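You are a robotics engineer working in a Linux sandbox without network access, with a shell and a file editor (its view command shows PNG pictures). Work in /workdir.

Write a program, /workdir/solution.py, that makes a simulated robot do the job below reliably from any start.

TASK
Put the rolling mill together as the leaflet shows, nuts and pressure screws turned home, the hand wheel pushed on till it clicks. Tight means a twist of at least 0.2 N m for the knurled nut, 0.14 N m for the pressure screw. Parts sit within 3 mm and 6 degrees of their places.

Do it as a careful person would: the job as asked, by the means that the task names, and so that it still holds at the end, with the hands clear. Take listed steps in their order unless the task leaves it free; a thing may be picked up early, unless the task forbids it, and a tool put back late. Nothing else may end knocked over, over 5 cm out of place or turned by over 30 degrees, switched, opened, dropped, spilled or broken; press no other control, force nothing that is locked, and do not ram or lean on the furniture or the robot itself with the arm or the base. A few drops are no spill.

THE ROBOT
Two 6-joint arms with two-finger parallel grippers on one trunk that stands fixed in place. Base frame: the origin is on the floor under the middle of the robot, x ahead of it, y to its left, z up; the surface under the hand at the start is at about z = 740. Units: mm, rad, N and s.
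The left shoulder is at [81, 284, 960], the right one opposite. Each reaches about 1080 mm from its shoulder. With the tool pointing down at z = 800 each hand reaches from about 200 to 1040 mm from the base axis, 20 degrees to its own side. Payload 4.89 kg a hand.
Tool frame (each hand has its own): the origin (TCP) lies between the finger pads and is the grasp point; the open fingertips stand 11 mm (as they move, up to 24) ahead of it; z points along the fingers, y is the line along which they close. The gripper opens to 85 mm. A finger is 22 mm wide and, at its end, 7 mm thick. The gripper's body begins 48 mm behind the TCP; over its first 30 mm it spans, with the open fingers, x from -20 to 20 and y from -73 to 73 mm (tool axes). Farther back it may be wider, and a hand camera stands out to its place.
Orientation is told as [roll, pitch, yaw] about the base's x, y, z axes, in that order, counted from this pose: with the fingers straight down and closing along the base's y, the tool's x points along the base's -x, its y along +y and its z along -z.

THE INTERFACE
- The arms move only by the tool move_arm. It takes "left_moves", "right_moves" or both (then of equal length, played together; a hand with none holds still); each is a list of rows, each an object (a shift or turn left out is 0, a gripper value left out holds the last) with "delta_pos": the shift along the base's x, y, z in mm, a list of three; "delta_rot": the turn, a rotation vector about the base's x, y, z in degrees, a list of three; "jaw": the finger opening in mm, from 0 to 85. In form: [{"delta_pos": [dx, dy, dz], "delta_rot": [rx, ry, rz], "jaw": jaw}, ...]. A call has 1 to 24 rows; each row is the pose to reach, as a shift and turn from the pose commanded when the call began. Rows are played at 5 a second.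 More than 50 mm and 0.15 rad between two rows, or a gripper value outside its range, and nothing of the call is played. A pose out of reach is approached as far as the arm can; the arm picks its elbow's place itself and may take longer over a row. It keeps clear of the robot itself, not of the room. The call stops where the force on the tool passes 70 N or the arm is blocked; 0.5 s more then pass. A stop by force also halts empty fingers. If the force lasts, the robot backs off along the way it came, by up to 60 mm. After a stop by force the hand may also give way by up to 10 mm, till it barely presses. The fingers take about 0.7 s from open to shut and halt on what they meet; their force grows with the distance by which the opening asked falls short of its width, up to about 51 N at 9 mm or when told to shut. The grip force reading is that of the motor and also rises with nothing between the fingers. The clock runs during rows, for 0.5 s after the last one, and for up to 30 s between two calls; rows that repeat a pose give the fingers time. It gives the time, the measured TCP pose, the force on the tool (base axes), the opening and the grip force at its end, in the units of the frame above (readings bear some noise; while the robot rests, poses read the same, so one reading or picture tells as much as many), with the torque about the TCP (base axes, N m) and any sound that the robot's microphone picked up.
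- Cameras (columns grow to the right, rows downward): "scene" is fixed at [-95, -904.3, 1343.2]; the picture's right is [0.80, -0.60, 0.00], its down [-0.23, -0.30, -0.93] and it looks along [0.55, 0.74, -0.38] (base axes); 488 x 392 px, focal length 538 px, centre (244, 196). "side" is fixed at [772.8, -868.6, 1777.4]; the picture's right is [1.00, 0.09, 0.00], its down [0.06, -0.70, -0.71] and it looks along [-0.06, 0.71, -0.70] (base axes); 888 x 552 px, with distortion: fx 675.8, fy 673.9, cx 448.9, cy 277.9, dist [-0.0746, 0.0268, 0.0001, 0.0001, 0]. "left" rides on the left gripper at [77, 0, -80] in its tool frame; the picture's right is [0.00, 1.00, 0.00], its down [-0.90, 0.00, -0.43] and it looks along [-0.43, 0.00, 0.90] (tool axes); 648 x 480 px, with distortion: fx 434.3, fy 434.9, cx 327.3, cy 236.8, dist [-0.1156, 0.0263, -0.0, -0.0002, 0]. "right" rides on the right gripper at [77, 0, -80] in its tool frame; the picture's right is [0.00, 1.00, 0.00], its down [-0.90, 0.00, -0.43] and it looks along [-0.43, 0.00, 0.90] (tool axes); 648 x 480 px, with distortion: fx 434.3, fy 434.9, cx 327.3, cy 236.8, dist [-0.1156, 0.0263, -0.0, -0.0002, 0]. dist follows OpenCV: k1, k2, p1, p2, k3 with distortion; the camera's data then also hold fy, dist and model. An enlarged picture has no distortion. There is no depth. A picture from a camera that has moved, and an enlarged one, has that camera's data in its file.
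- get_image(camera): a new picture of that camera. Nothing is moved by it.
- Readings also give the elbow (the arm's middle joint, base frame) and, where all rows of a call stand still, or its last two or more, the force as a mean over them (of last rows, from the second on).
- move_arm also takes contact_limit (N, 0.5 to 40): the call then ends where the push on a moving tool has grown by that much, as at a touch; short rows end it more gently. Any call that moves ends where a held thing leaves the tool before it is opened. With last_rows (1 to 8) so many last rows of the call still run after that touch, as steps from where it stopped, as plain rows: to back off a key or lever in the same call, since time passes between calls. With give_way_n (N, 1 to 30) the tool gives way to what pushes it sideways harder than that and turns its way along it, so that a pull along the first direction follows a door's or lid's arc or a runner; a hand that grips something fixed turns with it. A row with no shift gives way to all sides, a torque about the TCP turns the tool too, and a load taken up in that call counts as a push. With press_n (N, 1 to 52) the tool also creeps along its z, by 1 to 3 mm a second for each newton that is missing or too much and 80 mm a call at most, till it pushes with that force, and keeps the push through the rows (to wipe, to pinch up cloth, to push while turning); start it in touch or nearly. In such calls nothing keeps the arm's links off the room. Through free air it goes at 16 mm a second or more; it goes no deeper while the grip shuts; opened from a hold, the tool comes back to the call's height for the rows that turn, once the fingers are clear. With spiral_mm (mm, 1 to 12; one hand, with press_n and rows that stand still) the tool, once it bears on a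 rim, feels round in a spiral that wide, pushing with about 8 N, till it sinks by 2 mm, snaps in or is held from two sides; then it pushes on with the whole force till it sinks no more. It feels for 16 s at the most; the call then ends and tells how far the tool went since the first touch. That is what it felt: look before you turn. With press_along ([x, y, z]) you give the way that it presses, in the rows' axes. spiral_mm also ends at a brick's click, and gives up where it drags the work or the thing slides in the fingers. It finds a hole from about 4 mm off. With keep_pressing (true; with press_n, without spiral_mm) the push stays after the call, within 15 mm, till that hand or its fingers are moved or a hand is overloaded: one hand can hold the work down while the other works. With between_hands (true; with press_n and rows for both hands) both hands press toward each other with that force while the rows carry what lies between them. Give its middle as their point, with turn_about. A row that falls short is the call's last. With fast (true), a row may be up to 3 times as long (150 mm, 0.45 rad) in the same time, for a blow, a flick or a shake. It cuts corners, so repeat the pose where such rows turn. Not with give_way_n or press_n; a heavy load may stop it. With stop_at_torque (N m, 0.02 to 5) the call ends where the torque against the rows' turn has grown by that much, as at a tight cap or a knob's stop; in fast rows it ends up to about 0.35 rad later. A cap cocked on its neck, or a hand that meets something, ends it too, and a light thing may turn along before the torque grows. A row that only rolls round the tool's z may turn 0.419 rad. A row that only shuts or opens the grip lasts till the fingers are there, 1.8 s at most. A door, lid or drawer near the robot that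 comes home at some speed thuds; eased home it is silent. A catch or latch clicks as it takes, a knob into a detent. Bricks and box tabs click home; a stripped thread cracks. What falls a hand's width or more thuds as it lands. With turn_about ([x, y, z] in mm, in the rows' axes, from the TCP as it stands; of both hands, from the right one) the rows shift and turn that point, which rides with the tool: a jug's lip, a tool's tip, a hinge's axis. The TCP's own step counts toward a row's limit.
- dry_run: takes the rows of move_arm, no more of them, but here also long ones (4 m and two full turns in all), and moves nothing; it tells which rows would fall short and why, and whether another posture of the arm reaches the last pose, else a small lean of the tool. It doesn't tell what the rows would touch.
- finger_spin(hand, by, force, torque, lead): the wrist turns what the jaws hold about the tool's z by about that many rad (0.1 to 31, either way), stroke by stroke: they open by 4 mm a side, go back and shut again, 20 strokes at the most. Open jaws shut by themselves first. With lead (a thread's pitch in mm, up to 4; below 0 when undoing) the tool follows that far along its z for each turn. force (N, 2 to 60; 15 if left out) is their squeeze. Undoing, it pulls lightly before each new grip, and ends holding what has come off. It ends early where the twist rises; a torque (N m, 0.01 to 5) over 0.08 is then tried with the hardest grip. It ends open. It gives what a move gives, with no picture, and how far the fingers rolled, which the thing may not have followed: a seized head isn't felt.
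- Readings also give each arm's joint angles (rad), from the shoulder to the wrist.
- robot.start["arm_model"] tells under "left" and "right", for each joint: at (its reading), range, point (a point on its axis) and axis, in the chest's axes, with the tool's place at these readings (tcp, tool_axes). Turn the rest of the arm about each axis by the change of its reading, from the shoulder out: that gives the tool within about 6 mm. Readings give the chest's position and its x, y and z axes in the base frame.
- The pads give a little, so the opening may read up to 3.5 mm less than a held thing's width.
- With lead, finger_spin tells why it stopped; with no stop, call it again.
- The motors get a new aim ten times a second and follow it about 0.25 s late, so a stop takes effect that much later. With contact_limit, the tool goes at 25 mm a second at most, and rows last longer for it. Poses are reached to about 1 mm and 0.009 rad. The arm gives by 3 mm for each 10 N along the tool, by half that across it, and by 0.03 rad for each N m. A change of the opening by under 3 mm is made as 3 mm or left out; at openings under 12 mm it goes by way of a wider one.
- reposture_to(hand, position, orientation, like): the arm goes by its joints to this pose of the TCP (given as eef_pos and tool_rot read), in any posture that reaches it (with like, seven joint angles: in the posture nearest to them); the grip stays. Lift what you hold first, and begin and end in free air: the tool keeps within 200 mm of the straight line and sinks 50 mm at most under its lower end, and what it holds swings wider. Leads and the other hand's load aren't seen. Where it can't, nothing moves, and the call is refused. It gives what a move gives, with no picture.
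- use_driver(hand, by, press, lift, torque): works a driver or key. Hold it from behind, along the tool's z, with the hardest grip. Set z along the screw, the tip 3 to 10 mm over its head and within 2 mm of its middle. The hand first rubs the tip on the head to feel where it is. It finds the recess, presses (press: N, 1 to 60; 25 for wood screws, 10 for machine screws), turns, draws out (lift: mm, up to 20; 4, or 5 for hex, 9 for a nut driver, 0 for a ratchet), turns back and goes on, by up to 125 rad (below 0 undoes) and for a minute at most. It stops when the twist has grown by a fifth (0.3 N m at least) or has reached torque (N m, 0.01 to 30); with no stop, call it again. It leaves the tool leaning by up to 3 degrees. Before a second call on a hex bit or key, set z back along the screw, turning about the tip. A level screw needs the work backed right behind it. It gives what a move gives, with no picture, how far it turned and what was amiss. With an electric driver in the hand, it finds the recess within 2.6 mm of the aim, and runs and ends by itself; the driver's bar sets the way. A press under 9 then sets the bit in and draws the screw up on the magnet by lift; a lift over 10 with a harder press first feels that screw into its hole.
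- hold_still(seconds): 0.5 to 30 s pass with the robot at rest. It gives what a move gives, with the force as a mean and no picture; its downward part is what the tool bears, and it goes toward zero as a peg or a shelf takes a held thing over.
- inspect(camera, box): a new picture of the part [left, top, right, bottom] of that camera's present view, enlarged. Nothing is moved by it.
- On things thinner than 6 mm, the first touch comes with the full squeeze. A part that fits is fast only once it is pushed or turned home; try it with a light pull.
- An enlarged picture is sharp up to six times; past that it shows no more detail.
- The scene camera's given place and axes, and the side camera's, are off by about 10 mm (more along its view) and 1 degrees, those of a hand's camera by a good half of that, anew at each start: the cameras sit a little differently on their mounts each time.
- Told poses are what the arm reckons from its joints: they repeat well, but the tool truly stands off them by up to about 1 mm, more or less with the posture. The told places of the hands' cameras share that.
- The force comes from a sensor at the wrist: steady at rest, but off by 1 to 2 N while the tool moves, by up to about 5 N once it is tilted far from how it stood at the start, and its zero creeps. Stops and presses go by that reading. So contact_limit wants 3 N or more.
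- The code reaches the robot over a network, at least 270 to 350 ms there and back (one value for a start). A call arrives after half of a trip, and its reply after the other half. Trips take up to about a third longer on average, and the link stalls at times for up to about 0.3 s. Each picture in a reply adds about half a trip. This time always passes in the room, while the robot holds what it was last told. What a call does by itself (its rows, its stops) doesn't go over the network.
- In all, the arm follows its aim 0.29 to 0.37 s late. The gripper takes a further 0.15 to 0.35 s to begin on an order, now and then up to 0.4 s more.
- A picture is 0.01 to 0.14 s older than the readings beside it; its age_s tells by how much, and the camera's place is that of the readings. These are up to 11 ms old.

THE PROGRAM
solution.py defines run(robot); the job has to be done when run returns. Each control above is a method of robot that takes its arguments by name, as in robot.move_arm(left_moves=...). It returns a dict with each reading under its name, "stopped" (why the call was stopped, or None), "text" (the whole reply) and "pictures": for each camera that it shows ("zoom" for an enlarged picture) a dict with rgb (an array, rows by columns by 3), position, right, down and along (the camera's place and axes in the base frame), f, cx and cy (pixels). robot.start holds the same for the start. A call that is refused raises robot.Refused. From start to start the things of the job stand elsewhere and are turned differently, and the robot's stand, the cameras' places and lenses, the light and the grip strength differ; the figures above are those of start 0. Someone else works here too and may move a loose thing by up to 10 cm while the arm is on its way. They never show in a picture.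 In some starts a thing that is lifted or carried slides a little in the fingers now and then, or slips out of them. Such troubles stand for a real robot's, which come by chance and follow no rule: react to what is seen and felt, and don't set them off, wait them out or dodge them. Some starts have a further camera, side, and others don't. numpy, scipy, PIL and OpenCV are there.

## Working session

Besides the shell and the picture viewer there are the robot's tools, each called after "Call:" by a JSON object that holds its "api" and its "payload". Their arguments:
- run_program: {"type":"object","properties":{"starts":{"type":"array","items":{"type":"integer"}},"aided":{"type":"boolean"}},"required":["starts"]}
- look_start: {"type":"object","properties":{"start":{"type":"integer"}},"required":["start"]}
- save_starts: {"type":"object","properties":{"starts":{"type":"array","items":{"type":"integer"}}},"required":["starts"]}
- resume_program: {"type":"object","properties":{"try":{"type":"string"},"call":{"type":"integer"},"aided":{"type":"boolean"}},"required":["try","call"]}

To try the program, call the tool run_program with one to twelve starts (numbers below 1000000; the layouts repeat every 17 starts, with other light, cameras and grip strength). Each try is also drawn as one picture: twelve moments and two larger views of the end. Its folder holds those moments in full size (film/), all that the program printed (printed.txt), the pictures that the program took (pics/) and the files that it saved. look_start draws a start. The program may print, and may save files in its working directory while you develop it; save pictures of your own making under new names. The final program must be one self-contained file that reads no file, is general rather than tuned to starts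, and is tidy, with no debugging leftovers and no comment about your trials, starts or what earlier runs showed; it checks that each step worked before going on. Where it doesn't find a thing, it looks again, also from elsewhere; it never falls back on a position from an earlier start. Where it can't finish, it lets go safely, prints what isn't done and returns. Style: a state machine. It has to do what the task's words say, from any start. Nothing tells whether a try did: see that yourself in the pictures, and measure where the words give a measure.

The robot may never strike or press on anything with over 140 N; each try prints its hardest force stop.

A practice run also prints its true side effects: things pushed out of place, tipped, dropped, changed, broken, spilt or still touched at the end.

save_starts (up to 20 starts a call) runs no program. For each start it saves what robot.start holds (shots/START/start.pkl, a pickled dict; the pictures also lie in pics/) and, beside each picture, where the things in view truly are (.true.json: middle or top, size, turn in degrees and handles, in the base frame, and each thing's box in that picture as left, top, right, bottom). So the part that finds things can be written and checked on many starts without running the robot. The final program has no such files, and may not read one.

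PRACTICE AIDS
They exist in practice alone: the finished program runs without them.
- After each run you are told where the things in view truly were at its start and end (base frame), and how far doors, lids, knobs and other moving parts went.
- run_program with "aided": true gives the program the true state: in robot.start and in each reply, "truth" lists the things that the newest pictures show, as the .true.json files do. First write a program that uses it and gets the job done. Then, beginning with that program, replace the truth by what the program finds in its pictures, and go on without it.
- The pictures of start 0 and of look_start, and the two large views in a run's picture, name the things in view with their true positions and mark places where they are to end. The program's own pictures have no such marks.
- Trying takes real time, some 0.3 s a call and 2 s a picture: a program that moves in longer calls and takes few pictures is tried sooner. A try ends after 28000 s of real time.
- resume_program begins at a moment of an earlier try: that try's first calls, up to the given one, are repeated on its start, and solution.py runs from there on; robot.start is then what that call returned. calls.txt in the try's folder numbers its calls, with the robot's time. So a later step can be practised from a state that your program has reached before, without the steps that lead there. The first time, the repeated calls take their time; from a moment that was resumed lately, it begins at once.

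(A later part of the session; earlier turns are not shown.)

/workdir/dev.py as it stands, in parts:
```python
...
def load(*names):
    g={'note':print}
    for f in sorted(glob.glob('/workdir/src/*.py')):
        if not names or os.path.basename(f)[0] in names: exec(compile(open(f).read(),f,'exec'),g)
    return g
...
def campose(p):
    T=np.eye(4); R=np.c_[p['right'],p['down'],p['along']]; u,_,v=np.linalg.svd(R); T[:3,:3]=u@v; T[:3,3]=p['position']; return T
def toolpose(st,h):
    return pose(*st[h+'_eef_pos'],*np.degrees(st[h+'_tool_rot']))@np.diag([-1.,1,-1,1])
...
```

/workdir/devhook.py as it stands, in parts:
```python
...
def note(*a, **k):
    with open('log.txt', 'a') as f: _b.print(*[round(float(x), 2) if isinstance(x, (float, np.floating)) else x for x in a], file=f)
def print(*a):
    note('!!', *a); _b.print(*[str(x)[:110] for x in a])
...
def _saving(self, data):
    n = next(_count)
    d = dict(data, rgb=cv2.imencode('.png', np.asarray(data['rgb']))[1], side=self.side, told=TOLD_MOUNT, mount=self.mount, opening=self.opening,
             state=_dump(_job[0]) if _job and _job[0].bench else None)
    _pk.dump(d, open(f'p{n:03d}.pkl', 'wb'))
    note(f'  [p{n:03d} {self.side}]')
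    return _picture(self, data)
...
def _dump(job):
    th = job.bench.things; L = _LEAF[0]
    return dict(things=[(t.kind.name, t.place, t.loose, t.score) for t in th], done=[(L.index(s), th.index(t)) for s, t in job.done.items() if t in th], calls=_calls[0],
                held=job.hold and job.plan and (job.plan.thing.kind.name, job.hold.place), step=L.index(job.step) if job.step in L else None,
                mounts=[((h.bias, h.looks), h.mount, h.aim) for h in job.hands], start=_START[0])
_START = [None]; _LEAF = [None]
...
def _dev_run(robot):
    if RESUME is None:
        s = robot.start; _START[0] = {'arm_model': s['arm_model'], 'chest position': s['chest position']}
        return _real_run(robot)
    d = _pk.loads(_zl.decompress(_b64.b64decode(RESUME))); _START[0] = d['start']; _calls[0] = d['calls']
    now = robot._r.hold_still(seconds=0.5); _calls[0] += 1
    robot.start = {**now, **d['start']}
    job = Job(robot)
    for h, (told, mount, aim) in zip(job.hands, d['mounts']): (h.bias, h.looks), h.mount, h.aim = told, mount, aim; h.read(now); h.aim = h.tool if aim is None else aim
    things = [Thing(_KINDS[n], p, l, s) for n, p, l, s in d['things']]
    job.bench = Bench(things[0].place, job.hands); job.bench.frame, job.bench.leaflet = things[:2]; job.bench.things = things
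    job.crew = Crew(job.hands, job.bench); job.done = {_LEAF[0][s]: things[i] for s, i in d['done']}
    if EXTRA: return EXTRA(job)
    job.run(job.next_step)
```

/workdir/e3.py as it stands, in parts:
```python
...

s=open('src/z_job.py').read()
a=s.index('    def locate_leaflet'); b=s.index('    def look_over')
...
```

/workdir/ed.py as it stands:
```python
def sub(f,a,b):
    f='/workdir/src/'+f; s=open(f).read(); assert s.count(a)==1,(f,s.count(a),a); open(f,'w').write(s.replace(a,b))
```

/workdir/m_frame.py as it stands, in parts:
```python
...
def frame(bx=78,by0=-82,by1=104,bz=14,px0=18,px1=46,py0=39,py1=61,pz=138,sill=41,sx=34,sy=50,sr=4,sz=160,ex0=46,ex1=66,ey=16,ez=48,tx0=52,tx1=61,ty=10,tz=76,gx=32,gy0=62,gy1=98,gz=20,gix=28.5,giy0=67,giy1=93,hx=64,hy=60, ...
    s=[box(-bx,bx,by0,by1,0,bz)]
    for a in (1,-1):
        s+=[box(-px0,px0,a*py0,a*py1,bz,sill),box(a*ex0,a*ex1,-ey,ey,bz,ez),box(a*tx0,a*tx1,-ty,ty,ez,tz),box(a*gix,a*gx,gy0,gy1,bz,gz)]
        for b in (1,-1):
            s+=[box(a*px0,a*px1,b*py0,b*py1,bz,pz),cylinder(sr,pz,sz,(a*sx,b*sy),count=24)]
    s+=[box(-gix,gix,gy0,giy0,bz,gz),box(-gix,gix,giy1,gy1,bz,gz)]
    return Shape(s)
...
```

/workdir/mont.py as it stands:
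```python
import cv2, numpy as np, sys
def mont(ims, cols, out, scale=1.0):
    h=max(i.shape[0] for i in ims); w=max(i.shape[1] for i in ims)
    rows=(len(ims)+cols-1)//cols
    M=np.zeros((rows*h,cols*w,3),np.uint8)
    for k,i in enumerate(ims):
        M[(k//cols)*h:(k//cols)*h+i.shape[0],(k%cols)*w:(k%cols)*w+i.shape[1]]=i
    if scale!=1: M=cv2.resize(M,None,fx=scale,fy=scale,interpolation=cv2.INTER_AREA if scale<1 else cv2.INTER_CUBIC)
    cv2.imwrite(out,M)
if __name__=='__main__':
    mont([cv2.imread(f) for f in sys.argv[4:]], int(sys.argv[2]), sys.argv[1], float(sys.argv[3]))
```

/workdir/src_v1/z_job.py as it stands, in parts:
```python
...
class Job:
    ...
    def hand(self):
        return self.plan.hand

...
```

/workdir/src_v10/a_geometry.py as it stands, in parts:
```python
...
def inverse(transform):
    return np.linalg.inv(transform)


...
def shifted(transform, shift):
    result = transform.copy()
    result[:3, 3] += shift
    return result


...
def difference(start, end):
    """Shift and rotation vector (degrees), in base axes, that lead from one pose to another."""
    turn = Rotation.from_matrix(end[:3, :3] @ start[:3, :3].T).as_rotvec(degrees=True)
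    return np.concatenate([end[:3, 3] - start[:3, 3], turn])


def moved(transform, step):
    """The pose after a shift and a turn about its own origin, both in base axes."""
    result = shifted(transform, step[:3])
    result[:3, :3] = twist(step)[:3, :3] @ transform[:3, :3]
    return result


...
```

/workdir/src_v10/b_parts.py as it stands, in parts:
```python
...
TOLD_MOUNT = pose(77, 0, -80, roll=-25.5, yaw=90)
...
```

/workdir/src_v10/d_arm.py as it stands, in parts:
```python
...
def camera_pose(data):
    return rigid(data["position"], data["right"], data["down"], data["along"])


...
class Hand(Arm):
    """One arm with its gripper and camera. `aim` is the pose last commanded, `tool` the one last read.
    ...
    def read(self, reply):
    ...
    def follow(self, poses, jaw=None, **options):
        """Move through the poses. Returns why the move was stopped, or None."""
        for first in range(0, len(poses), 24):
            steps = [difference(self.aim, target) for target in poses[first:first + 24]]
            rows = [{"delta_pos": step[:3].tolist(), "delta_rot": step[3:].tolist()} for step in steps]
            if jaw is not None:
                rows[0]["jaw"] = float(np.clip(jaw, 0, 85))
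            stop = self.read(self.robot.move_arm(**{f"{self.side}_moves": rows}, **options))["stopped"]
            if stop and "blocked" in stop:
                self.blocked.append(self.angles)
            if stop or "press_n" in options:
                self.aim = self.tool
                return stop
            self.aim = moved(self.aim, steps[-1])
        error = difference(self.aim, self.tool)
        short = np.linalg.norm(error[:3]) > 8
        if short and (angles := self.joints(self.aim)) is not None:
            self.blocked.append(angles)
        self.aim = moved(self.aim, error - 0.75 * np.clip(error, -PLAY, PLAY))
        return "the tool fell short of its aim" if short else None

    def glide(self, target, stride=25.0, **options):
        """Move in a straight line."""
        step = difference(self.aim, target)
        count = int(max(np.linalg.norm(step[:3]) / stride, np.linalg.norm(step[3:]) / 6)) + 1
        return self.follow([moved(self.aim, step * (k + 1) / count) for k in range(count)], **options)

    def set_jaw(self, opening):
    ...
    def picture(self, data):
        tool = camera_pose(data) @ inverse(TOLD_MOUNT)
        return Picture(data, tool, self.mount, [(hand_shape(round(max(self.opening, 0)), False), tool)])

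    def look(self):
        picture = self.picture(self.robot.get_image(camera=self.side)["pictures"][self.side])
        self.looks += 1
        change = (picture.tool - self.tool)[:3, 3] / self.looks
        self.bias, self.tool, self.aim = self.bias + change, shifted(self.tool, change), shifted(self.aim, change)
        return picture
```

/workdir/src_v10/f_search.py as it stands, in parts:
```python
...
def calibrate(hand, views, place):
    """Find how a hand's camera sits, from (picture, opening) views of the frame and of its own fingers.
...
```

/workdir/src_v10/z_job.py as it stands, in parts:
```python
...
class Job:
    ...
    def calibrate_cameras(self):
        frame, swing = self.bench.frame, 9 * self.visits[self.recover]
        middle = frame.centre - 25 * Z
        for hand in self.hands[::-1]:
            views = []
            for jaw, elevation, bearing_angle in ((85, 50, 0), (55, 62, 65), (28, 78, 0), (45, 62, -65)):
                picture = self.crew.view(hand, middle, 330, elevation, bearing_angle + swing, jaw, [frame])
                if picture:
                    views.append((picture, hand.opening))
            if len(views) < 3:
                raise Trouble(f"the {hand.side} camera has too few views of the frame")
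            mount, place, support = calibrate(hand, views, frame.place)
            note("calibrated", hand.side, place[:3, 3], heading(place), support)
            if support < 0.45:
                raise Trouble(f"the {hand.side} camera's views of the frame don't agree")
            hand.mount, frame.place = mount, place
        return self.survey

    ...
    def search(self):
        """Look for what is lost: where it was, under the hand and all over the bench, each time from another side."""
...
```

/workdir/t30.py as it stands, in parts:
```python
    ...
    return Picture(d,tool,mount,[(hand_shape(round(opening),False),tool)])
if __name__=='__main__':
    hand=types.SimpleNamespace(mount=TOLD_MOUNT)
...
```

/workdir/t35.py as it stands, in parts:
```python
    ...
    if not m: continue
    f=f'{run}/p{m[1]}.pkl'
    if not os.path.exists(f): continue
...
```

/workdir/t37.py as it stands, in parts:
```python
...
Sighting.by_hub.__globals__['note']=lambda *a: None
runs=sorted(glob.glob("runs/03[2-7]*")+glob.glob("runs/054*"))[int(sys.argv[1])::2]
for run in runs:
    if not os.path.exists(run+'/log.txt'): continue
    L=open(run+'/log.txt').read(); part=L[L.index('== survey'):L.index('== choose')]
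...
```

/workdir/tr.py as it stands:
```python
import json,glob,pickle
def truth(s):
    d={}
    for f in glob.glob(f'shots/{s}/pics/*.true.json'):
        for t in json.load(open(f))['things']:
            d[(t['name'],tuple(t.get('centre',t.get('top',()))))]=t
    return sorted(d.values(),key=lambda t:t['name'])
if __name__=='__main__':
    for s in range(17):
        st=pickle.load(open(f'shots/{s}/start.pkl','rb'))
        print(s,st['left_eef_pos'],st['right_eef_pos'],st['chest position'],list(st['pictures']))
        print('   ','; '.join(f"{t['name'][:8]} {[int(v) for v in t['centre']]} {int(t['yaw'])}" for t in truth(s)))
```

```bash
cd /workdir; export OMP_NUM_THREADS=1 OPENBLAS_NUM_THREADS=1; cat > t43.py <<'E'
from dev import *
import re
def gaps(run,limit=70):
    data={'left':[],'right':[]}; last={}
    for line in open(run+'/log.txt'):
        m=re.search(r'#\d+ t=\d+ \w+ ([lr])\d+ .*-> \[([^\]]*)\]',line)
        if m: last[m[1]]=np.array(m[2].split(),float)
        m=re.search(r'\[p(\d+) (\w+)\]',line)
        if m and m[2][0] in last and int(m[1])<limit and os.path.exists(f'{run}/p{m[1]}.pkl'):
            d=pickle.load(open(f'{run}/p{m[1]}.pkl','rb')); T=campose(d)@inverse(TOLD_MOUNT)
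            data[m[2]].append((T[:3,:3],T[:3,3]-last[m[2][0]]))
    return data
if __name__=='__main__':
  for run in sorted(glob.glob('runs/03[2-7]*')+glob.glob('runs/05[3-4]*')+glob.glob('runs/*start14')):
    if not os.path.exists(run+'/log.txt'): continue
    out=[]
    for h,v in gaps(run).items():
        if len(v)<6: continue
        for n in (4 if h=='left' else 5,99):
            A=np.vstack([np.c_[np.eye(3),R] for R,_ in v[:n]]); y=np.concatenate([g for _,g in v[:n]])
            x=np.linalg.lstsq(A,y,rcond=None)[0]
            out.append(f'{h[0]}{min(n,len(v))} b{np.round(x[:3],1).tolist()} d{np.round(x[3:],1).tolist()} r{np.std(A@x-y):.2f}'.replace(', ',','))
    if out: print(run[5:],*out,flush=True)
E
python3 t43.py 2>&1 | head -50
```

```text
022_start14 l4 b[-0.3,1.1,-0.5] d[0.1,-0.2,-0.3] r0.13 l10 b[-0.2,1.0,0.0] d[0.1,-0.1,0.2] r0.22 r5 b[0.1,0.8,-0.3] d[-1.5,0.2,3.7] r0.15 r7 b[0.0,0.7,-0.5] d[-1.6,0.1,3.5] r0.22
029_start14 l4 b[-0.3,0.8,-0.4] d[-0.2,0.1,-0.2] r0.28 l57 b[-0.2,0.8,-0.1] d[-0.1,0.1,0.2] r0.23 r5 b[0.1,1.0,-0.5] d[-1.6,-0.1,3.4] r0.14 r11 b[0.2,1.0,-0.5] d[-1.6,-0.0,3.5] r0.14
030_start14 l4 b[-0.1,1.2,0.3] d[0.1,-0.2,0.5] r0.18 l53 b[-0.2,1.0,-0.1] d[-0.0,-0.0,0.2] r0.20 r5 b[0.2,1.0,-1.1] d[-1.5,-0.0,2.8] r0.21 r15 b[0.2,0.9,-1.1] d[-1.5,0.1,3.0] r0.23
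032_start102 l4 b[0.6,-0.4,-1.0] d[-0.1,-0.1,-0.5] r0.11 l48 b[0.5,-0.4,-0.2] d[-0.1,-0.0,0.2] r0.21 r5 b[0.4,-0.7,-1.4] d[-0.1,0.1,-0.4] r0.14 r20 b[0.5,-0.6,-1.1] d[-0.1,0.1,-0.2] r0.27
032_start105 l4 b[-0.5,0.9,-1.0] d[-0.2,-0.2,-0.7] r0.18 l61 b[-0.4,0.9,-0.1] d[-0.0,-0.2,0.2] r0.21 r5 b[0.2,1.0,-1.1] d[-0.2,-0.1,0.5] r0.12 r7 b[0.2,1.0,-1.0] d[-0.1,-0.1,0.6] r0.16
032_start107 l4 b[0.4,1.0,-0.8] d[0.0,-0.0,-0.6] r0.13 l61 b[0.6,0.9,-0.5] d[-0.1,0.0,-0.4] r0.19 r5 b[1.0,0.5,-1.2] d[0.0,0.2,0.0] r0.20 r7 b[0.9,0.5,-1.1] d[0.0,0.1,-0.0] r0.26
032_start110 l4 b[0.5,0.2,-0.5] d[0.0,-0.0,-0.2] r0.13 l45 b[0.5,0.3,-0.1] d[-0.1,-0.0,0.1] r0.21 r5 b[1.5,0.2,-2.0] d[0.5,-0.4,-1.0] r0.21 r23 b[0.8,0.0,-0.5] d[-0.1,-0.0,0.4] r0.25
032_start112 l4 b[-0.6,0.8,-0.6] d[-0.6,0.1,0.8] r0.26 l58 b[-0.7,0.8,-0.1] d[-0.6,0.1,1.5] r0.22 r5 b[-0.2,1.1,-1.4] d[0.2,-0.0,-0.3] r0.21 r10 b[-0.3,1.0,-1.4] d[0.1,0.0,-0.3] r0.20
032_start113 l4 b[-0.3,-0.8,0.4] d[0.0,0.0,0.7] r0.13 l46 b[-0.3,-0.8,0.2] d[-0.1,-0.0,0.5] r0.23 r5 b[-0.7,-0.8,-2.1] d[-0.3,-0.0,-1.1] r0.16 r22 b[-0.7,-0.8,-0.9] d[-0.2,0.0,0.1] r0.20
032_start116 l4 b[0.9,-0.2,-0.6] d[0.3,0.4,-0.3] r0.18 l56 b[0.6,0.0,0.1] d[-0.0,0.1,0.3] r0.18 r5 b[0.7,-0.1,-0.5] d[-0.0,-0.1,0.6] r0.10 r12 b[0.7,-0.2,-0.7] d[-0.0,0.0,0.3] r0.17
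032_start118 l4 b[-0.9,-0.4,-0.3] d[-0.2,-0.1,0.1] r0.10 l56 b[-0.7,-0.5,-0.4] d[-0.1,0.0,-0.2] r0.19 r5 b[-0.6,-0.2,-1.9] d[0.0,0.1,-0.9] r0.20 r12 b[-0.7,-0.2,-1.2] d[0.1,0.1,-0.2] r0.15
034_start113 l4 b[-0.3,-0.6,-0.2] d[-0.2,-0.2,-0.1] r0.15 l37 b[-0.3,-0.7,-0.2] d[-0.1,0.0,0.1] r0.18 r5 b[-0.6,-0.6,-0.5] d[-0.2,-0.1,0.6] r0.18 r31 b[-0.4,-0.7,-0.8] d[-0.1,0.1,0.2] r0.21
034_start119 l4 b[-0.8,-0.6,0.9] d[0.1,-0.2,1.0] r0.21 l50 b[-0.8,-0.5,-0.2] d[-0.1,0.0,0.1] r0.22 r5 b[-0.9,-0.3,-0.6] d[-0.2,0.1,0.5] r0.17 r18 b[-0.9,-0.3,-1.4] d[-0.0,0.1,-0.3] r0.27
034_start122 l4 b[-0.3,0.4,-0.8] d[0.0,0.2,-0.7] r0.20 l61 b[-0.2,0.8,-0.4] d[0.0,-0.1,-0.2] r0.19 r5 b[-0.1,0.6,-0.6] d[-0.2,0.1,0.1] r0.19 r7 b[-0.1,0.6,-0.7] d[-0.2,0.1,0.1] r0.18
034_start127 l4 b[-0.4,0.8,-0.2] d[0.0,-0.2,-0.0] r0.14 l48 b[-0.4,0.7,0.3] d[-0.0,-0.1,0.4] r0.22 r5 b[-0.4,0.6,-1.2] d[-0.2,-0.1,-0.1] r0.09 r20 b[-0.2,0.8,-0.7] d[-0.1,-0.0,0.3] r0.22
035_start205 l4 b[-1.4,0.5,1.3] d[-0.2,-0.2,1.7] r0.26 l50 b[-1.1,0.4,-0.2] d[-0.1,-0.0,0.1] r0.23 r5 b[-0.8,1.2,0.3] d[0.5,-0.3,1.6] r0.22 r18 b[-0.8,0.7,-1.0] d[0.1,0.1,0.4] r0.29
035_start206 l4 b[0.8,0.2,0.0] d[0.0,0.2,0.1] r0.12 l51 b[0.8,0.4,-0.4] d[-0.0,0.1,-0.1] r0.21 r5 b[0.6,-0.0,-0.3] d[-0.5,0.1,0.6] r0.19 r17 b[0.8,0.0,-0.2] d[-0.2,0.0,0.8] r0.18
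035_start208 l4 b[0.9,-0.3,-0.3] d[-0.2,-0.2,-0.0] r0.09 l46 b[1.0,-0.4,-0.3] d[-0.1,-0.0,-0.0] r0.21 r5 b[0.6,-0.7,-1.7] d[-0.1,-0.1,-0.7] r0.14 r22 b[0.8,-0.7,-1.2] d[-0.1,-0.0,-0.1] r0.24
035_start210 l4 b[-0.2,-1.0,0.7] d[-0.1,0.1,0.7] r0.20 l55 b[-0.1,-1.0,0.1] d[0.0,0.1,0.3] r0.24 r5 b[-0.5,-0.9,-1.7] d[-0.3,0.1,-0.7] r0.19 r13 b[-0.4,-0.9,-1.2] d[-0.2,0.1,-0.3] r0.22
035_start211 l4 b[-0.8,0.2,-0.6] d[-0.3,0.1,-0.3] r0.20 l51 b[-0.6,0.1,-0.2] d[-0.0,0.1,-0.0] r0.23 r5 b[-0.5,0.6,0.6] d[0.2,-0.0,1.2] r0.27 r17 b[-0.6,0.4,-0.2] d[0.0,0.1,0.6] r0.23
035_start213 l4 b[-0.0,0.8,-0.8] d[-0.2,0.3,-0.6] r0.05 l49 b[0.1,0.9,-0.3] d[-0.1,0.1,-0.0] r0.20 r5 b[0.5,0.5,-0.1] d[0.1,0.5,0.7] r0.11 r19 b[0.4,0.7,-0.6] d[0.0,0.3,0.4] r0.20
035_start215 l4 b[0.9,0.3,0.9] d[-0.1,0.3,1.0] r0.08 l42 b[0.8,0.4,0.9] d[0.0,0.0,1.1] r0.22 r5 b[0.7,0.2,-0.5] d[-0.0,-0.1,0.5] r0.25 r26 b[1.0,0.1,-0.9] d[0.0,0.1,0.0] r0.20
035_start216 l4 b[-0.9,-0.4,0.9] d[-0.3,0.2,0.9] r0.17 l55 b[-0.6,-0.5,0.1] d[-0.0,0.0,0.3] r0.24 r5 b[-0.7,-0.1,-1.9] d[0.1,0.0,-0.8] r0.14 r13 b[-0.9,-0.1,-2.4] d[-0.0,0.1,-1.4] r0.29
035_start217 l4 b[0.4,0.5,-1.0] d[-0.1,-0.2,-0.7] r0.24 l51 b[0.6,0.5,-0.5] d[-0.1,0.1,-0.3] r0.24 r5 b[0.6,0.3,-2.2] d[-0.3,-0.1,-1.2] r0.32 r17 b[0.8,0.2,-1.6] d[-0.0,0.0,-0.6] r0.24
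035_start219 l4 b[0.7,-0.2,0.0] d[-0.2,0.1,0.1] r0.16 l47 b[0.7,-0.1,-0.0] d[-0.1,-0.0,0.2] r0.24 r5 b[0.8,-0.5,-0.9] d[0.0,0.2,0.1] r0.17 r21 b[0.8,-0.4,-1.3] d[-0.1,0.1,-0.5] r0.24
036_start221 l4 b[-0.7,-0.1,-1.4] d[0.0,0.2,-1.2] r0.17 l46 b[-0.7,-0.2,-0.2] d[-0.1,0.1,0.0] r0.22 r5 b[-0.7,0.1,-0.2] d[0.0,-0.1,0.5] r0.15 r22 b[-0.7,0.1,-0.0] d[0.0,-0.0,0.9] r0.17
036_start223 l4 b[0.8,0.3,0.6] d[0.2,0.1,0.9] r0.10 l51 b[0.8,0.4,-0.0] d[0.0,0.1,0.3] r0.19 r5 b[1.0,0.1,0.1] d[0.1,0.1,1.1] r0.15 r17 b[0.9,0.1,-1.2] d[-0.0,0.0,-0.1] r0.18
036_start224 l4 b[0.7,-0.8,0.1] d[0.1,-0.0,0.2] r0.10 l61 b[0.6,-0.8,-0.1] d[-0.1,-0.0,0.2] r0.21 r5 b[0.6,-0.6,-1.0] d[-0.0,-0.4,0.2] r0.18 r7 b[0.6,-0.7,-1.1] d[-0.0,-0.4,0.2] r0.19
036_start226 l4 b[-0.3,0.3,0.4] d[0.2,0.4,0.7] r0.07 l61 b[-0.5,0.6,0.1] d[-0.1,-0.2,0.3] r0.19 r5 b[-0.3,0.6,-1.6] d[-0.2,-0.1,-0.7] r0.11 r7 b[-0.3,0.6,-1.6] d[-0.2,-0.1,-0.7] r0.15
036_start228 l4 b[-0.6,0.1,-0.5] d[-0.1,0.1,-0.2] r0.23 l49 b[-0.7,0.2,-0.1] d[-0.1,-0.1,0.0] r0.25 r5 b[-0.5,0.4,-1.4] d[-0.1,0.2,-0.6] r0.26 r19 b[-0.5,0.5,-1.6] d[0.0,-0.0,-0.5] r0.33
036_start229 l4 b[0.7,0.2,-0.1] d[-0.1,0.1,-0.0] r0.18 l45 b[0.8,0.2,-0.1] d[-0.1,-0.1,0.2] r0.24 r5 b[1.0,0.1,-3.1] d[0.2,-0.2,-2.1] r0.23 r23 b[0.9,-0.0,-1.3] d[0.1,-0.1,-0.2] r0.21
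036_start230 l4 b[-0.8,-0.1,-0.6] d[-0.1,-0.1,-0.5] r0.13 l51 b[-0.8,0.0,-0.4] d[-0.0,-0.1,-0.2] r0.21 r5 b[-0.8,0.6,-1.3] d[0.0,-0.4,-0.2] r0.20 r17 b[-0.8,0.3,-1.8] d[-0.1,-0.1,-0.8] r0.31
036_start231 l4 b[-0.7,0.3,0.8] d[-0.1,0.4,1.1] r0.23 l56 b[-0.6,0.3,0.4] d[-0.1,0.3,0.6] r0.21 r5 b[-0.8,0.8,-0.7] d[-0.3,0.1,0.2] r0.15 r12 b[-0.5,0.8,-0.6] d[-0.1,0.0,0.3] r0.22
036_start235 l4 b[0.3,-0.3,-0.4] d[-0.4,-0.3,-0.1] r0.18 l61 b[0.4,-0.6,-0.1] d[-0.1,-0.0,0.1] r0.20 r5 b[0.1,-0.8,-0.2] d[-0.3,-0.0,0.9] r0.18 r7 b[0.1,-0.9,-0.1] d[-0.3,-0.1,0.8] r0.18
036_start236 l4 b[-0.2,-1.1,-1.0] d[-0.5,0.3,-0.7] r0.12 l50 b[-0.1,-1.0,-0.1] d[-0.1,0.1,0.1] r0.22 r5 b[-0.4,-1.2,-1.5] d[-0.1,0.2,-0.1] r0.18 r18 b[-0.4,-1.0,-1.9] d[-0.1,0.0,-0.5] r0.24
054_start420 l4 b[-0.7,0.6,0.1] d[-0.2,-0.1,0.2] r0.19 l56 b[-0.7,0.4,0.3] d[-0.1,0.1,0.5] r0.22 r5 b[-0.7,0.3,-1.0] d[-0.4,0.1,0.0] r0.16 r12 b[-0.6,0.4,-1.2] d[-0.1,-0.0,-0.2] r0.22
```

```bash
cd /workdir; cat src/e_bench.py; cat runs/063_start518/printed.txt; grep -n -i "refus" runs/063_start518/calls.txt
```

```text
# ---------------------------------------------------------------- the bench and the ways across it


@dataclass(eq=False)
class Thing:
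    kind: Kind
    place: np.ndarray
    loose: bool = True
    score: float = 1.0

    @property
    def centre(self):
        return apply(self.place, self.kind.shape.centre)

    def overlaps(self, other):
        inside = apply(inverse(other.place) @ self.place, self.kind.shape.core)
        return (other.kind.shape.distance(inside) < 0).mean() > 0.15

    def turned(self, yaw):
        """Its place after a turn about the upright through its middle."""
        return pose(*self.centre, yaw=yaw) @ shifted(self.place, -self.centre)


class Bench:
    """What is known to stand on and round the bench, and how much room that leaves the arms."""

    # How high over the table an empty hand crosses it, and the lower heights at which a part is carried if it can be.
    CROSSING, CARRYING = (140, 190, 230, 280), (65, 90, 125)

    def __init__(self, frame_place, hands):
        self.frame = Thing(FRAME, frame_place, loose=False)
        self.leaflet = Thing(LEAFLET, frame_place @ pose(x=190), loose=False)
        self.things = [self.frame, self.leaflet]
        self.hands = hands
        self.random = np.random.default_rng(0)

    @property
    def level(self):
        return self.frame.place[2, 3]

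    @contextlib.contextmanager
    def supposing(self, things):
        actual, self.things = self.things, things
        try:
            yield
        finally:
            self.things = actual

    def solids(self, but=()):
        return [(thing.kind.shape, thing.place) for thing in self.things if thing not in but]

    def room_round(self, shape, place, but=()):
        """The gap between a shape and everything but the table top."""
        others = [*self.solids(but), (ROOM, self.frame.place), (STAND, np.eye(4))]
        return min(shape.gap(place, *other) for other in others)

    def height(self, shape, place):
        return apply(place, shape.corners)[:, 2].min() - self.level

    def arm_room(self, hand, angles):
        """The gap round an arm's links. It also shrinks toward postures in which the arm has been blocked."""
        centres, radii = hand.bulk(tuple(angles))

        def gap(shape, place, links, allowance=0):
            return shape.nearest(apply(inverse(place), centres[links]), radii[links] + allowance)

        fixed = [*self.solids(), (ROOM, self.frame.place), (TABLE, self.frame.place)]
        return min(*(gap(shape, place, Arm.MOVING) for shape, place in fixed),
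                   gap(STAND, np.eye(4), Arm.FROM_ELBOW), gap(BERTH, self.frame.place, Arm.WRIST_END),
                   gap(hand_shape(85), hand.chain(angles)[0], Arm.FOREARM, 20),
                   *(60 * np.abs(angles - posture)[:4].max() for posture in hand.blocked))

    def other(self, hand):
        return next(one for one in self.hands if one is not hand)

    def room_from_other_arm(self, hand, angles, parked=False):
        other = self.other(hand)
        centres, radii = hand.bulk(tuple(angles))
        others, other_radii = other.bulk(tuple(other.joints(other.parking) if parked else other.angles))
        return (np.linalg.norm(centres[:, None] - others, axis=2) - radii[:, None] - other_radii).min()

    def room(self, hand, angles, opening, load=None):
        """The least gap round a gripper and what it holds; round the arm's links a third of it will do."""
        tool = hand.chain(angles)[0]
        bodies = [(hand_shape(round(opening)), tool)] + ([(load.shape, tool @ load.place)] if load else [])
        return min(3 * self.arm_room(hand, angles), self.room_from_other_arm(hand, angles),
                   *(min(self.room_round(*body), self.height(*body)) for body in bodies))

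    def lowest(self, tool, load):
        """The height over the table of a gripper and what it holds."""
        return min(self.height(hand_shape(30), tool), self.height(load.shape, tool @ load.place) if load else np.inf)

    def aloft(self, hand, tool, height, load):
        """Joint angles that lift the tool till it and its load are at a height, drawn in as far as that needs."""
        lifted = raised(tool, max(height - self.lowest(tool, load), 0))
        inward = unit((hand.base - tool[:3, 3]) * (1, 1, 0))
        postures = (hand.joints(shifted(lifted, pull * inward)) for pull in range(0, 200, 10))
        return next((angles for angles in postures if angles is not None), None)

    def arch(self, hand, target, height, load, detour=(0, 0)):
        """The postures of a way that goes up to a height, across and down to a target; None for any out of reach."""
        up, down = (self.aloft(hand, tool, height, load) for tool in (hand.tool, target))
        if up is None or down is None:
            return [hand.angles, up, None, down, hand.joints(target)]
        middle = shifted(hand.chain((up + down) / 2)[0], (*detour, 0))
        return [hand.angles, up, self.aloft(hand, middle, height, load), down, hand.joints(target)]

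    def low_ways(self, hand, target, load):
        """Ways that keep a load low: they go round what is tall, or rise only near the target."""
        sides = np.vstack([circle(radius, count=12) for radius in (100, 145, 200)])
        for height in self.CARRYING:
            yield self.arch(hand, target, height, load)
            rise = self.lowest(target, load) - height
            if rise <= 0:
                yield from (self.arch(hand, target, height, load, side) for side in sides)
                continue
            for side in sides:
                *along, _ = self.arch(hand, shifted(target, (*side, -rise)), height, load)
                for over in (10, 40):
                    yield [*along, *(hand.joints(shifted(target, step)) for step in ((*side, over), over * Z, 0))]

    def exposure(self, hand, stops, load):
        """A measure of how far a load could fall along a way, and of how easily it could bounce off the bench."""
        tools = np.array([hand.chain(angles)[0] for angles in stops])
        ahead, _, height, _ = (inverse(self.frame.place) @ tools @ load.place @ np.r_[load.shape.centre, 1]).T
        danger = np.exp(-2.5 * (ahead - TABLE.low[0]) / np.maximum(height, 40)) + height / 3000
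        return self.rows_between(tools) @ (danger[:-1] + danger[1:])

    def route(self, hand, target, opening, load=None):
        """Poses that lead the tool to a target, clear of everything and well over the table, or None."""
        start, end = hand.angles, hand.joints(target)
        if end is None:
            return None
        ends = [(tool[:3, 3], self.room(hand, angles, opening, load), self.lowest(tool, load))
                for tool, angles in ((hand.tool, start), (target, end))]

        def free(angles, headroom=100):
            tool = hand.chain(angles)[0]
            gap = min(18, *(0.7 * room - 1 + 0.1 * np.linalg.norm(tool[:3, 3] - point) for point, room, _ in ends))
            floor = min(headroom, *(low - 15 + np.linalg.norm(tool[:2, 3] - point[:2]) / 2 for point, _, low in ends))
            return (tool[2, 2] < -0.2 and self.lowest(tool, load) > floor and hand.joints(tool) is not None
                    and self.room(hand, angles, opening, load) >= gap)

        def clear(stops):
            return all(map(free, self.sweep(hand, stops)[:-1]))

        def clear_low_down(stops):
            return (all(free(angles, 50) for angles in stops[-2:0:-1])
                    and all(free(angles, 50) for angles in self.sweep(hand, stops, 0.5)[:-1]))

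        arches = [self.arch(hand, target, height, load) for height in self.CROSSING]
        ways = [stops for stops in [*arches, *(self.low_ways(hand, target, load) if load else ())]
                if all(angles is not None for angles in stops)]
        if load:
            ways.sort(key=lambda stops: self.exposure(hand, stops, load))
        near = [[start, end]] if np.linalg.norm(difference(hand.tool, target)[:2]) < 50 else []
        stops = next(filter(clear_low_down if load else clear, near + ways), None)
        if stops is None:
            stops = self.explore(hand, arches[1], free)
            if stops is None:
                return None
            stops = self.straighten(stops, clear)
        return [hand.chain(angles)[0] for angles in self.sweep(hand, stops, 1.0 if load else 1.25)]

    def explore(self, hand, arch, free):
        """Postures that join the ends of a blocked way, found by growing a tree of free ones from each; or None."""
        start, up, _, down, end = arch
        trees = [[[start]], [[end]]]
        low = np.maximum(np.minimum(start, end) - 0.7, hand.limits[:, 0])
        high = np.minimum(np.maximum(start, end) + 0.7, hand.limits[:, 1])

        def grow(tree, aim, most):
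            branch = min(tree, key=lambda branch: np.linalg.norm((branch[-1] - aim) * (3, 3, 2.5, 1.5, 1.5, 0.7)))
            for angles in itertools.takewhile(free, self.sweep(hand, [branch[-1], aim])[:most]):
                branch = [*branch, angles]
                tree.append(branch)
            return branch

        for tree, root, lifted in zip(trees, (start, end), (up, down)):
            sidesteps = [hand.joints(shifted(hand.chain(root)[0], (*side, 45))) for side in circle(80, count=8)]
            for aim in (*sidesteps, lifted):
                if aim is not None:
                    grow(tree, aim, None)
        for attempt in range(1600):
            one, other = trees if attempt % 2 else trees[::-1]
            nearby = one[self.random.integers(len(one))][-1] + self.random.normal(0, 0.2, 6)
            first = grow(one, nearby if attempt % 4 < 2 else self.random.uniform(low, high), 6)
            second = grow(other, first[-1], None)
            if np.allclose(first[-1], second[-1]):
                return first + second[-2::-1] if attempt % 2 else second + first[-2::-1]
        return None

    @staticmethod
    def straighten(stops, clear):
        """Leave out the stops that a straight way can pass by."""
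        kept = [0]
        while kept[-1] < len(stops) - 1:
            here = kept[-1]
            kept.append(next((there for there in range(len(stops) - 1, here + 1, -2)
                              if clear([stops[here], stops[there]])), here + 1))
        return [stops[index] for index in kept]

    @staticmethod
    def rows_between(tools):
        """How many rows of a move it takes to get from each pose to the next."""
        steps = np.array([difference(*pair) for pair in zip(tools, tools[1:])])
        return np.maximum(np.linalg.norm(steps[:, :3], axis=1) / 34, np.linalg.norm(steps[:, 3:], axis=1) / 5.8)

    def sweep(self, hand, stops, pace=1.0):
        """Postures along straight lines in joint space, so far apart that one row of a move reaches the next."""
        postures = []
        for start, end in zip(stops, stops[1:]):
            shares = np.linspace(0, 1, 9)
            tools = [hand.chain(start + share * (end - start))[0] for share in shares]
            lengths = np.r_[0, np.cumsum(self.rows_between(tools))] / pace
            if lengths[-1] > 0.01:
                marks = np.linspace(0, lengths[-1], int(lengths[-1]) + 2)[1:]
                postures += [start + share * (end - start) for share in np.interp(marks, lengths, shares)]
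        return postures or [stops[-1]]

    def viewpoints(self, hand, point, distance, elevation, bearing_angle, but=()):
        """Poses of the tool from which its camera sees a point, those nearest to a wished direction first."""
        blockers = self.solids(but)
        changes = sorted(itertools.product(range(-48, 49, 8), range(-180, 180, 15), (0, 0.25, -0.2)),
                         key=lambda change: abs(change[0]) + 0.5 * abs(change[1]) + 80 * abs(change[2]))
        for rise, swing, stretch in changes:
            if not 30 <= elevation + rise <= 90:
                continue
            camera = (pose(*point, yaw=bearing_angle + swing) @ pose(pitch=90 + elevation + rise)
                      @ pose(z=-distance * (1 + stretch), yaw=90))
            tool = camera @ inverse(TOLD_MOUNT)
            angles = hand.joints(tool)
            if angles is None or self.height(hand_shape(85), tool) < 45:
                continue
            if min(self.arm_room(hand, angles), self.room_round(hand_shape(85), tool),
                   self.room_from_other_arm(hand, angles)) < 18:
                continue
            if not any(shape.hides(apply(inverse(place), [point]), apply(inverse(place), camera[:3, 3]))[0]
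                       for shape, place in blockers):
                yield tool
Setback: row 1 steps farther than a row can; nothing moved
Setback: the knurled nut did not come up
Setback: the pressure screw did not come up
The rolling mill is put together.
```

```bash
cd /workdir; export OMP_NUM_THREADS=1 OPENBLAS_NUM_THREADS=1; cat > t44.py <<'E'
from dev import *
for run in sorted(glob.glob('runs/0[01]*'))[:40]:
    data={'left':[],'right':[]}
    for f in sorted(glob.glob(run+'/*.pkl'))[:60]:
        d=pickle.load(open(f,'rb'))
        st=d.get('state') if isinstance(d,dict) else None
        if not st or 'left_eef_pos' not in st or 'position' not in d: continue
        h='left' if np.linalg.norm(np.array(d['position'])-st['left_eef_pos'])<130 else 'right'
        T=toolpose(st,h)
        if np.linalg.norm(np.array(d['position'])-T[:3,3])<130: data[h].append(difference(T,campose(d)@inverse(TOLD_MOUNT)))
    for h,v in data.items():
        if len(v)>3: print(run,h,len(v),np.round(np.mean(v,0),2),np.round(np.std(v,0),2))
E
python3 t44.py; grep -rn "'state'\|state=" *.py | head
```

```text
runs/002_start0 right 14 [-0.37  1.19 -0.78  0.1  -0.13 -0.06] [0.1  0.19 0.1  0.01 0.05 0.01]
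runs/003_start0 right 13 [-0.96  0.35 -1.2   0.06 -0.03 -0.08] [0.   0.05 0.   0.   0.   0.  ]
runs/004_start0 left 17 [-0.84  0.19 -0.19  0.06  0.03 -0.04] [0.23 0.26 0.25 0.05 0.07 0.06]
runs/004_start0 right 15 [-0.89  0.42 -1.49  0.06 -0.02 -0.01] [0.36 0.27 0.68 0.04 0.07 0.06]
runs/005_start0 left 22 [-0.93  0.28 -0.2   0.05  0.01 -0.05] [0.2  0.25 0.16 0.06 0.05 0.05]
runs/005_start0 right 14 [-0.83  0.62 -1.01  0.09 -0.02 -0.02] [0.17 0.12 0.19 0.06 0.04 0.06]
runs/006_start0 left 42 [-0.87  0.18 -0.3   0.1  -0.01 -0.04] [0.18 0.23 0.31 0.06 0.07 0.07]
runs/006_start0 right 18 [-0.83  0.48 -1.11  0.08 -0.01 -0.06] [0.19 0.27 0.23 0.06 0.04 0.08]
runs/007_start0 left 6 [-0.77  0.22 -0.19  0.02 -0.01 -0.07] [0.34 0.24 0.3  0.05 0.05 0.04]
runs/008_start0 left 8 [-0.93  0.2  -0.26  0.07  0.03 -0.06] [0.16 0.13 0.2  0.02 0.03 0.03]
dev.py:16:    d=pickle.load(open(glob.glob(f'/workdir/runs/{run}*/{name}.pkl')[0],'rb')); st=d['state']
dev.py:70:    d=pickle.load(open(f,'rb')); d=d.get('state',d)
devhook.py:17:             state=_dump(_job[0]) if _job and _job[0].bench else None)
exlib.py:29:        pickle.dump(dict(p,truth=r.get('truth'),state={k:v for k,v in s.last.items() if k not in('pictures','text','truth','arm_model')}),open(name+'.pkl','wb'))
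falls.py:5:    L=open(f).read().splitlines(); state=None; plan=None; z0=None; fr=None
falls.py:8:        if l.startswith('=='): state=l.split()[1]
falls.py:10:        if state=='grasp' and '[0]' in l and '->' in l: z0=num(l.split('->')[1].split(']')[0])
kin0.py:20:    d=pickle.load(open(f,'rb')); st=d['state']
m_parts.py:71:        st=pickle.load(open(glob.glob(f'runs/{r}*/{n}.pkl')[0],'rb'))['state']; q=st['left_joint angles']; ph=-q[0]
show.py:6:    n=int(a.rstrip('oz')); f=f'{run}/p{n:03d}.pkl'; p=PP(f); st=pickle.load(open(f,'rb'))['state']; sc=2 if 'z' in a else 1
```

```bash
cd /workdir; export OMP_NUM_THREADS=1 OPENBLAS_NUM_THREADS=1; cat ed.py; grep -n "def moved" -B12 -A16 src/a_geometry.py; grep -n "TOLD_MOUNT\|\.looks\|\.bias" src/*.py t11.py mkres.py dev.py | cut -c1-170
```

```text
def sub(f,a,b):
    f='/workdir/src/'+f; s=open(f).read(); assert s.count(a)==1,(f,s.count(a),a); open(f,'w').write(s.replace(a,b))
57-
58-
59-def raised(transform, height):
60-    return shifted(transform, (0, 0, height))
61-
62-
63-def difference(start, end):
64-    """Shift and rotation vector (degrees), in base axes, that lead from one pose to another."""
65-    turn = Rotation.from_matrix(end[:3, :3] @ start[:3, :3].T).as_rotvec(degrees=True)
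66-    return np.concatenate([end[:3, 3] - start[:3, 3], turn])
67-
68-
69:def moved(transform, step):
70-    """The pose after a shift and a turn about its own origin, both in base axes."""
71-    result = shifted(transform, step[:3])
72-    result[:3, :3] = twist(step)[:3, :3] @ transform[:3, :3]
73-    return result
74-
75-
76-def unit(vectors):
77-    return vectors / np.maximum(np.linalg.norm(vectors, axis=-1, keepdims=True), 1e-9)
78-
79-
80-def heading(transform):
81-    return float(np.degrees(np.arctan2(transform[1, 0], transform[0, 0])))
82-
83-
84-def angle_between(first, second):
85-    return float(np.degrees(np.arccos(np.clip(np.dot(first, second), -1, 1))))
src/b_parts.py:39:TOLD_MOUNT = pose(77, 0, -80, roll=-25.5, yaw=90)
src/b_parts.py:217:        shank_hidden = angle_between(unit((grip.tool @ TOLD_MOUNT)[:3, 3] - 43.1 * Z), Z) < 22
src/d_arm.py:104:        self.bias, self.looks, self.clicked, self.blocked = np.zeros(3), 0, False, []
src/d_arm.py:107:        self.mount = TOLD_MOUNT
src/d_arm.py:113:        self.tool = pose(*(self.bias + reading("eef_pos")), *np.degrees(reading("tool_rot"))) @ pose(pitch=180)
src/d_arm.py:165:        tool = camera_pose(data) @ inverse(TOLD_MOUNT)
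src/d_arm.py:170:        self.looks += 1
src/d_arm.py:171:        change = (picture.tool - self.tool)[:3, 3] / self.looks
src/d_arm.py:172:        self.bias, self.tool, self.aim = self.bias + change, shifted(self.tool, change), shifted(self.aim, change)
src/e_bench.py:233:            tool = camera @ inverse(TOLD_MOUNT)
```

```bash
cd /workdir; export OMP_NUM_THREADS=1 OPENBLAS_NUM_THREADS=1; cat > e1.py <<'E'
from ed import sub
sub('a_geometry.py','''def unit(vectors):
''','''def line(start, end, stride, swing):
    """Poses that lead straight from one to another, in steps of less than so many mm and degrees."""
    step = difference(start, end)
    count = int(max(np.linalg.norm(step[:3]) / stride, np.linalg.norm(step[3:]) / swing)) + 1
    return [moved(start, step * (k + 1) / count) for k in range(count)]


def unit(vectors):
''')
sub('d_arm.py','''        for first in range(0, len(poses), 24):
''','''        poses = [target for ends in zip([self.aim, *poses], poses) for target in line(*ends, 49, 8.4)]
        for first in range(0, len(poses), 24):
''')
sub('d_arm.py','''        step = difference(self.aim, target)
        count = int(max(np.linalg.norm(step[:3]) / stride, np.linalg.norm(step[3:]) / 6)) + 1
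        return self.follow([moved(self.aim, step * (k + 1) / count) for k in range(count)], **options)
''','''        return self.follow(line(self.aim, target, stride, 6), **options)
''')
sub('d_arm.py','''        self.bias, self.looks, self.clicked, self.blocked = np.zeros(3), 0, False, []
''','''        self.bias, self.gaps, self.clicked, self.blocked = np.zeros(3), [], False, []
''')
sub('d_arm.py','''        self.mount = TOLD_MOUNT
''','''        self.mount = self.told_mount = TOLD_MOUNT
''')
sub('d_arm.py','''camera_pose(data) @ inverse(TOLD_MOUNT)''','''camera_pose(data) @ inverse(self.told_mount)''')
sub('d_arm.py','''        self.looks += 1
        change = (picture.tool - self.tool)[:3, 3] / self.looks
        self.bias, self.tool, self.aim = self.bias + change, shifted(self.tool, change), shifted(self.aim, change)
        return picture
''','''        self.gaps.append((picture.tool[:3, :3], self.bias + (picture.tool - self.tool)[:3, 3]))
        change = np.mean([gap for _, gap in self.gaps], 0) - self.bias
        self.bias, self.tool, self.aim = self.bias + change, shifted(self.tool, change), shifted(self.aim, change)
        return picture

    def correct_told_mount(self):
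        """What turns with the tool is no bias, but a camera that is told to sit elsewhere. Returns whether it is."""
        turns, gaps = zip(*self.gaps)
        rows = np.vstack([*(np.c_[np.eye(3), turn] for turn in turns), np.eye(3, 6) / 4])
        offset = np.linalg.lstsq(rows, np.r_[np.ravel(gaps), 0, 0, 0], rcond=None)[0][3:]
        note("told", self.side, offset)
        if np.linalg.norm(offset) < 1.6:
            return False
        self.told_mount = shifted(self.told_mount, offset)
        self.gaps = [(turn, gap - turn @ offset) for turn, gap in self.gaps]
        return True
''')
sub('z_job.py','''            mount, place, support = calibrate(hand, views, frame.place)
''','''            if hand.correct_told_mount():
                return self.calibrate_cameras
            mount, place, support = calibrate(hand, views, frame.place)
''')
s=open('devhook.py').read()
s=s.replace("((h.bias, h.looks), h.mount, h.aim)","((h.bias, h.gaps, h.told_mount), h.mount, h.aim)").replace("(h.bias, h.looks), h.mount, h.aim = told","(h.bias, h.gaps, h.told_mount), h.mount, h.aim = told").replace("told=TOLD_MOUNT","told=self.told_mount")
open('devhook.py','w').write(s)
E
python3 e1.py; grep -n "\bline\b" src/*.py | grep -v '"""' | head; sed -n 50,58p src/a_geometry.py; cat t11.py | head -70; cat build.py
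```

```text
src/a_geometry.py:76:def line(start, end, stride, swing):
src/d_arm.py:121:        poses = [target for ends in zip([self.aim, *poses], poses) for target in line(*ends, 49, 8.4)]
src/d_arm.py:143:        return self.follow(line(self.aim, target, stride, 6), **options)
    return np.asarray(points, float) @ transform[:3, :3].T + transform[:3, 3]


def shifted(transform, shift):
    result = transform.copy()
    result[:3, 3] += shift
    return result


# kinematic dry run of the whole state machine: t11.py layout[:seed] ...
import dev,time,sys
from dev import *
from t7 import world
from types import SimpleNamespace as NS
G=Job.advance.__globals__
class Fake:
    Refused=KeyError
    def __init__(s,start): s.start=start; s.rows=0
    def reply(s,h,T,w):
        a=h.joints(T)
        if a is None: raise Trouble('UNREACHABLE')
        return {'stopped':None,'text':'heard: snap rose to the torque',h.side+'_eef_pos':T[:3,3],h.side+'_tool_rot':Rotation.from_matrix((T@pose(pitch=-180))[:3,:3]).as_euler('xyz'),h.side+'_joint angles':np.insert(a,2,0),h.side+'_grip_width':w,h.side+'_gripper_force':0}
    def move_arm(s,**k):
        h=s.job.hands['left_moves' not in k]; rows=k[h.side+'_moves']; w=rows[0].get('jaw',h.opening); s.rows+=len(rows); last=h.aim
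        for r in rows:
            T=moved(h.aim,np.r_[r['delta_pos'],r['delta_rot']]); d=difference(last,T); last=T
            assert np.linalg.norm(d[:3])<50 and np.linalg.norm(d[3:])<8.59,d
        if w==0: w=s.job.plan.grip.width
        return s.reply(h,T,w)
    def finger_spin(s,hand,**k):
        h=s.job.hand; return s.reply(h,s.job.seating.tool,h.opening)
class FHold:
    lasts=True
    def __init__(s,hand,bench,shape,places): s.shape,s.place,s.width=shape,inverse(hand.tool)@places[0]@twist(rng.normal(size=6)*.3),hand.opening
    def follow(s,p): return 0
    def in_view(s,p): return True
G['Hold']=FHold; G['note']=lambda *a:None
Hand.look=lambda h:NS(tool=h.tool)
Crew.sighting=lambda s,p:NS(locate=lambda k,pl,but=None:Thing(k,pl),reconsider=lambda t,s,k:s)
Crew.frame_in=lambda s,p,x:s.bench.frame.place
Crew.refresh=lambda s,p,k,u=True:[]
Crew.place_leaflet=lambda s:None
def find(s,step,hand):
    p=next(s.examine(step.kind,s.bench.frame.place@step.seat,hand),None)
    if p is None: out.append('NOVIEW')
    return 9 if step.thread and not job.tight else 0
Crew.find_in_seat=find
_ex=Bench.explore
def ex(s,*a):
    t=time.time(); r=_ex(s,*a); out.append(f'X{"" if r else "FAIL"}{len(job.done)}:{time.time()-t:.0f}s'); return r
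Bench.explore=ex
_fg=Job.forget
Job.search=lambda s:(s.bench.things.append(s.plan.thing) if s.plan and s.plan.thing not in s.bench.things else 0,s.choose)[1]
G['print']=lambda *a:out.append(f'[{len(job.done)} {str(a[0])[:60]}]')
for arg in sys.argv[1:]:
    s,seed=(list(map(int,arg.split(':')))+[0])[:2]; rng=np.random.default_rng(seed); out=[]; t0=time.time()
    b=world(s); r=Fake(pickle.load(open(f'shots/{s}/start.pkl','rb'))); job=r.job=Job(r); b.hands=job.hands; job.bench=b; job.crew=Crew(job.hands,b)
    free=[t for t in b.things if t.loose and t.kind.stand is None]
    for t in free[-1:]+(list(rng.choice(free,4)) if seed else []):   # the unseen nut, and things moved by someone
        old=t.place
        for k in range(200):
            t.place=(b.frame.place@pose(rng.uniform(-220,200),rng.uniform(-200,300)) if t is free[-1] else shifted(old,np.r_[rng.uniform(-70,70,2),0])@pose(yaw=rng.uniform(-30,30)))
            c=apply(inverse(b.frame.place),t.centre)
            if b.room_round(t.kind.shape,t.place,[t])>15 and c[0]>-225 and c[1]<500: break
        else: t.place=old
    job.run(job.survey)
    out=[o for i,o in enumerate(out) if o not in out[max(0,i-1):i]]
    if 'Not done' in out[-1]: out.append(str([(t.kind.name[:5],apply(inverse(b.frame.place),t.centre).round().tolist()) for t in job.at_hand()])+str(b.frame.place[:2,3]))
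    print(arg,' '.join(out),r.rows,'rows',round(time.time()-t0),'s',flush=True)
import glob,sys,pickle,base64,zlib,re
s=''.join(open(f).read() for f in sorted(glob.glob('/workdir/src/*.py')))
if 'final' in sys.argv: s=re.sub(r'(?m)^ *note\(.*\n','',s)
else: s+=open('/workdir/devhook.py').read()
for a in sys.argv[1:]:
    if a.endswith('.py'): s+='\n'+open(a).read()
    elif a.endswith('.pkl'):
        s+='\nRESUME = '+repr(base64.b64encode(zlib.compress(open(a,'rb').read())).decode())+'\n'; print('resume at call',pickle.load(open(a,'rb'))['calls'])
    elif '=' in a: s+='\n'+a+'\n'
open('/workdir/solution.py','w').write(s)
compile(s,'solution.py','exec'); print(len(s.splitlines()),'lines')
```

```bash
cd /workdir; export OMP_NUM_THREADS=1 OPENBLAS_NUM_THREADS=1; cat > t45.py <<'E'
from t43 import *
from types import SimpleNamespace as NS
log=[]
Hand.look.__globals__['note']=lambda *a: log.append(a)
for run in sorted(glob.glob('runs/03[2-7]*')+glob.glob('runs/05[3-4]*')+glob.glob('runs/*start14')):
    if not os.path.exists(run+'/log.txt'): continue
    for h,v in gaps(run,14).items():
        if len(v)>=4:
            if Hand.correct_told_mount(NS(side=h,gaps=v[:4 if h=='left' else 5],told_mount=TOLD_MOUNT)): print(run,h,log[-1][2])
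for h in ('left','right'):
    a=np.array([l[2] for l in log if l[1]==h and np.linalg.norm(l[2])<2.5]); print(h,len(a),a.mean(0),a.std(0))
E
python3 t45.py; (python3 t11.py 0 3 7 > /tmp/a.txt &  python3 t11.py 10 13 16 > /tmp/b.txt; wait); cat /tmp/a.txt /tmp/b.txt; python3 build.py
```

```text
runs/022_start14 right [-1.55  0.18  3.85]
runs/029_start14 right [-1.59 -0.03  3.53]
runs/030_start14 right [-1.54  0.01  3.19]
left 36 [-0.09  0.03  0.13] [0.18 0.19 0.42]
right 33 [-0.02 -0.03  0.47] [0.23 0.19 0.38]
0 [20 The rolling mill is put together.] 1779 rows 30 s
3 X19:0s [20 The rolling mill is put together.] 1559 rows 33 s
7 [20 The rolling mill is put together.] 1966 rows 49 s
10 X9:0s X19:0s [20 The rolling mill is put together.] 1579 rows 34 s
13 [20 The rolling mill is put together.] 1737 rows 36 s
16 [20 The rolling mill is put together.] 1735 rows 38 s
2624 lines
```

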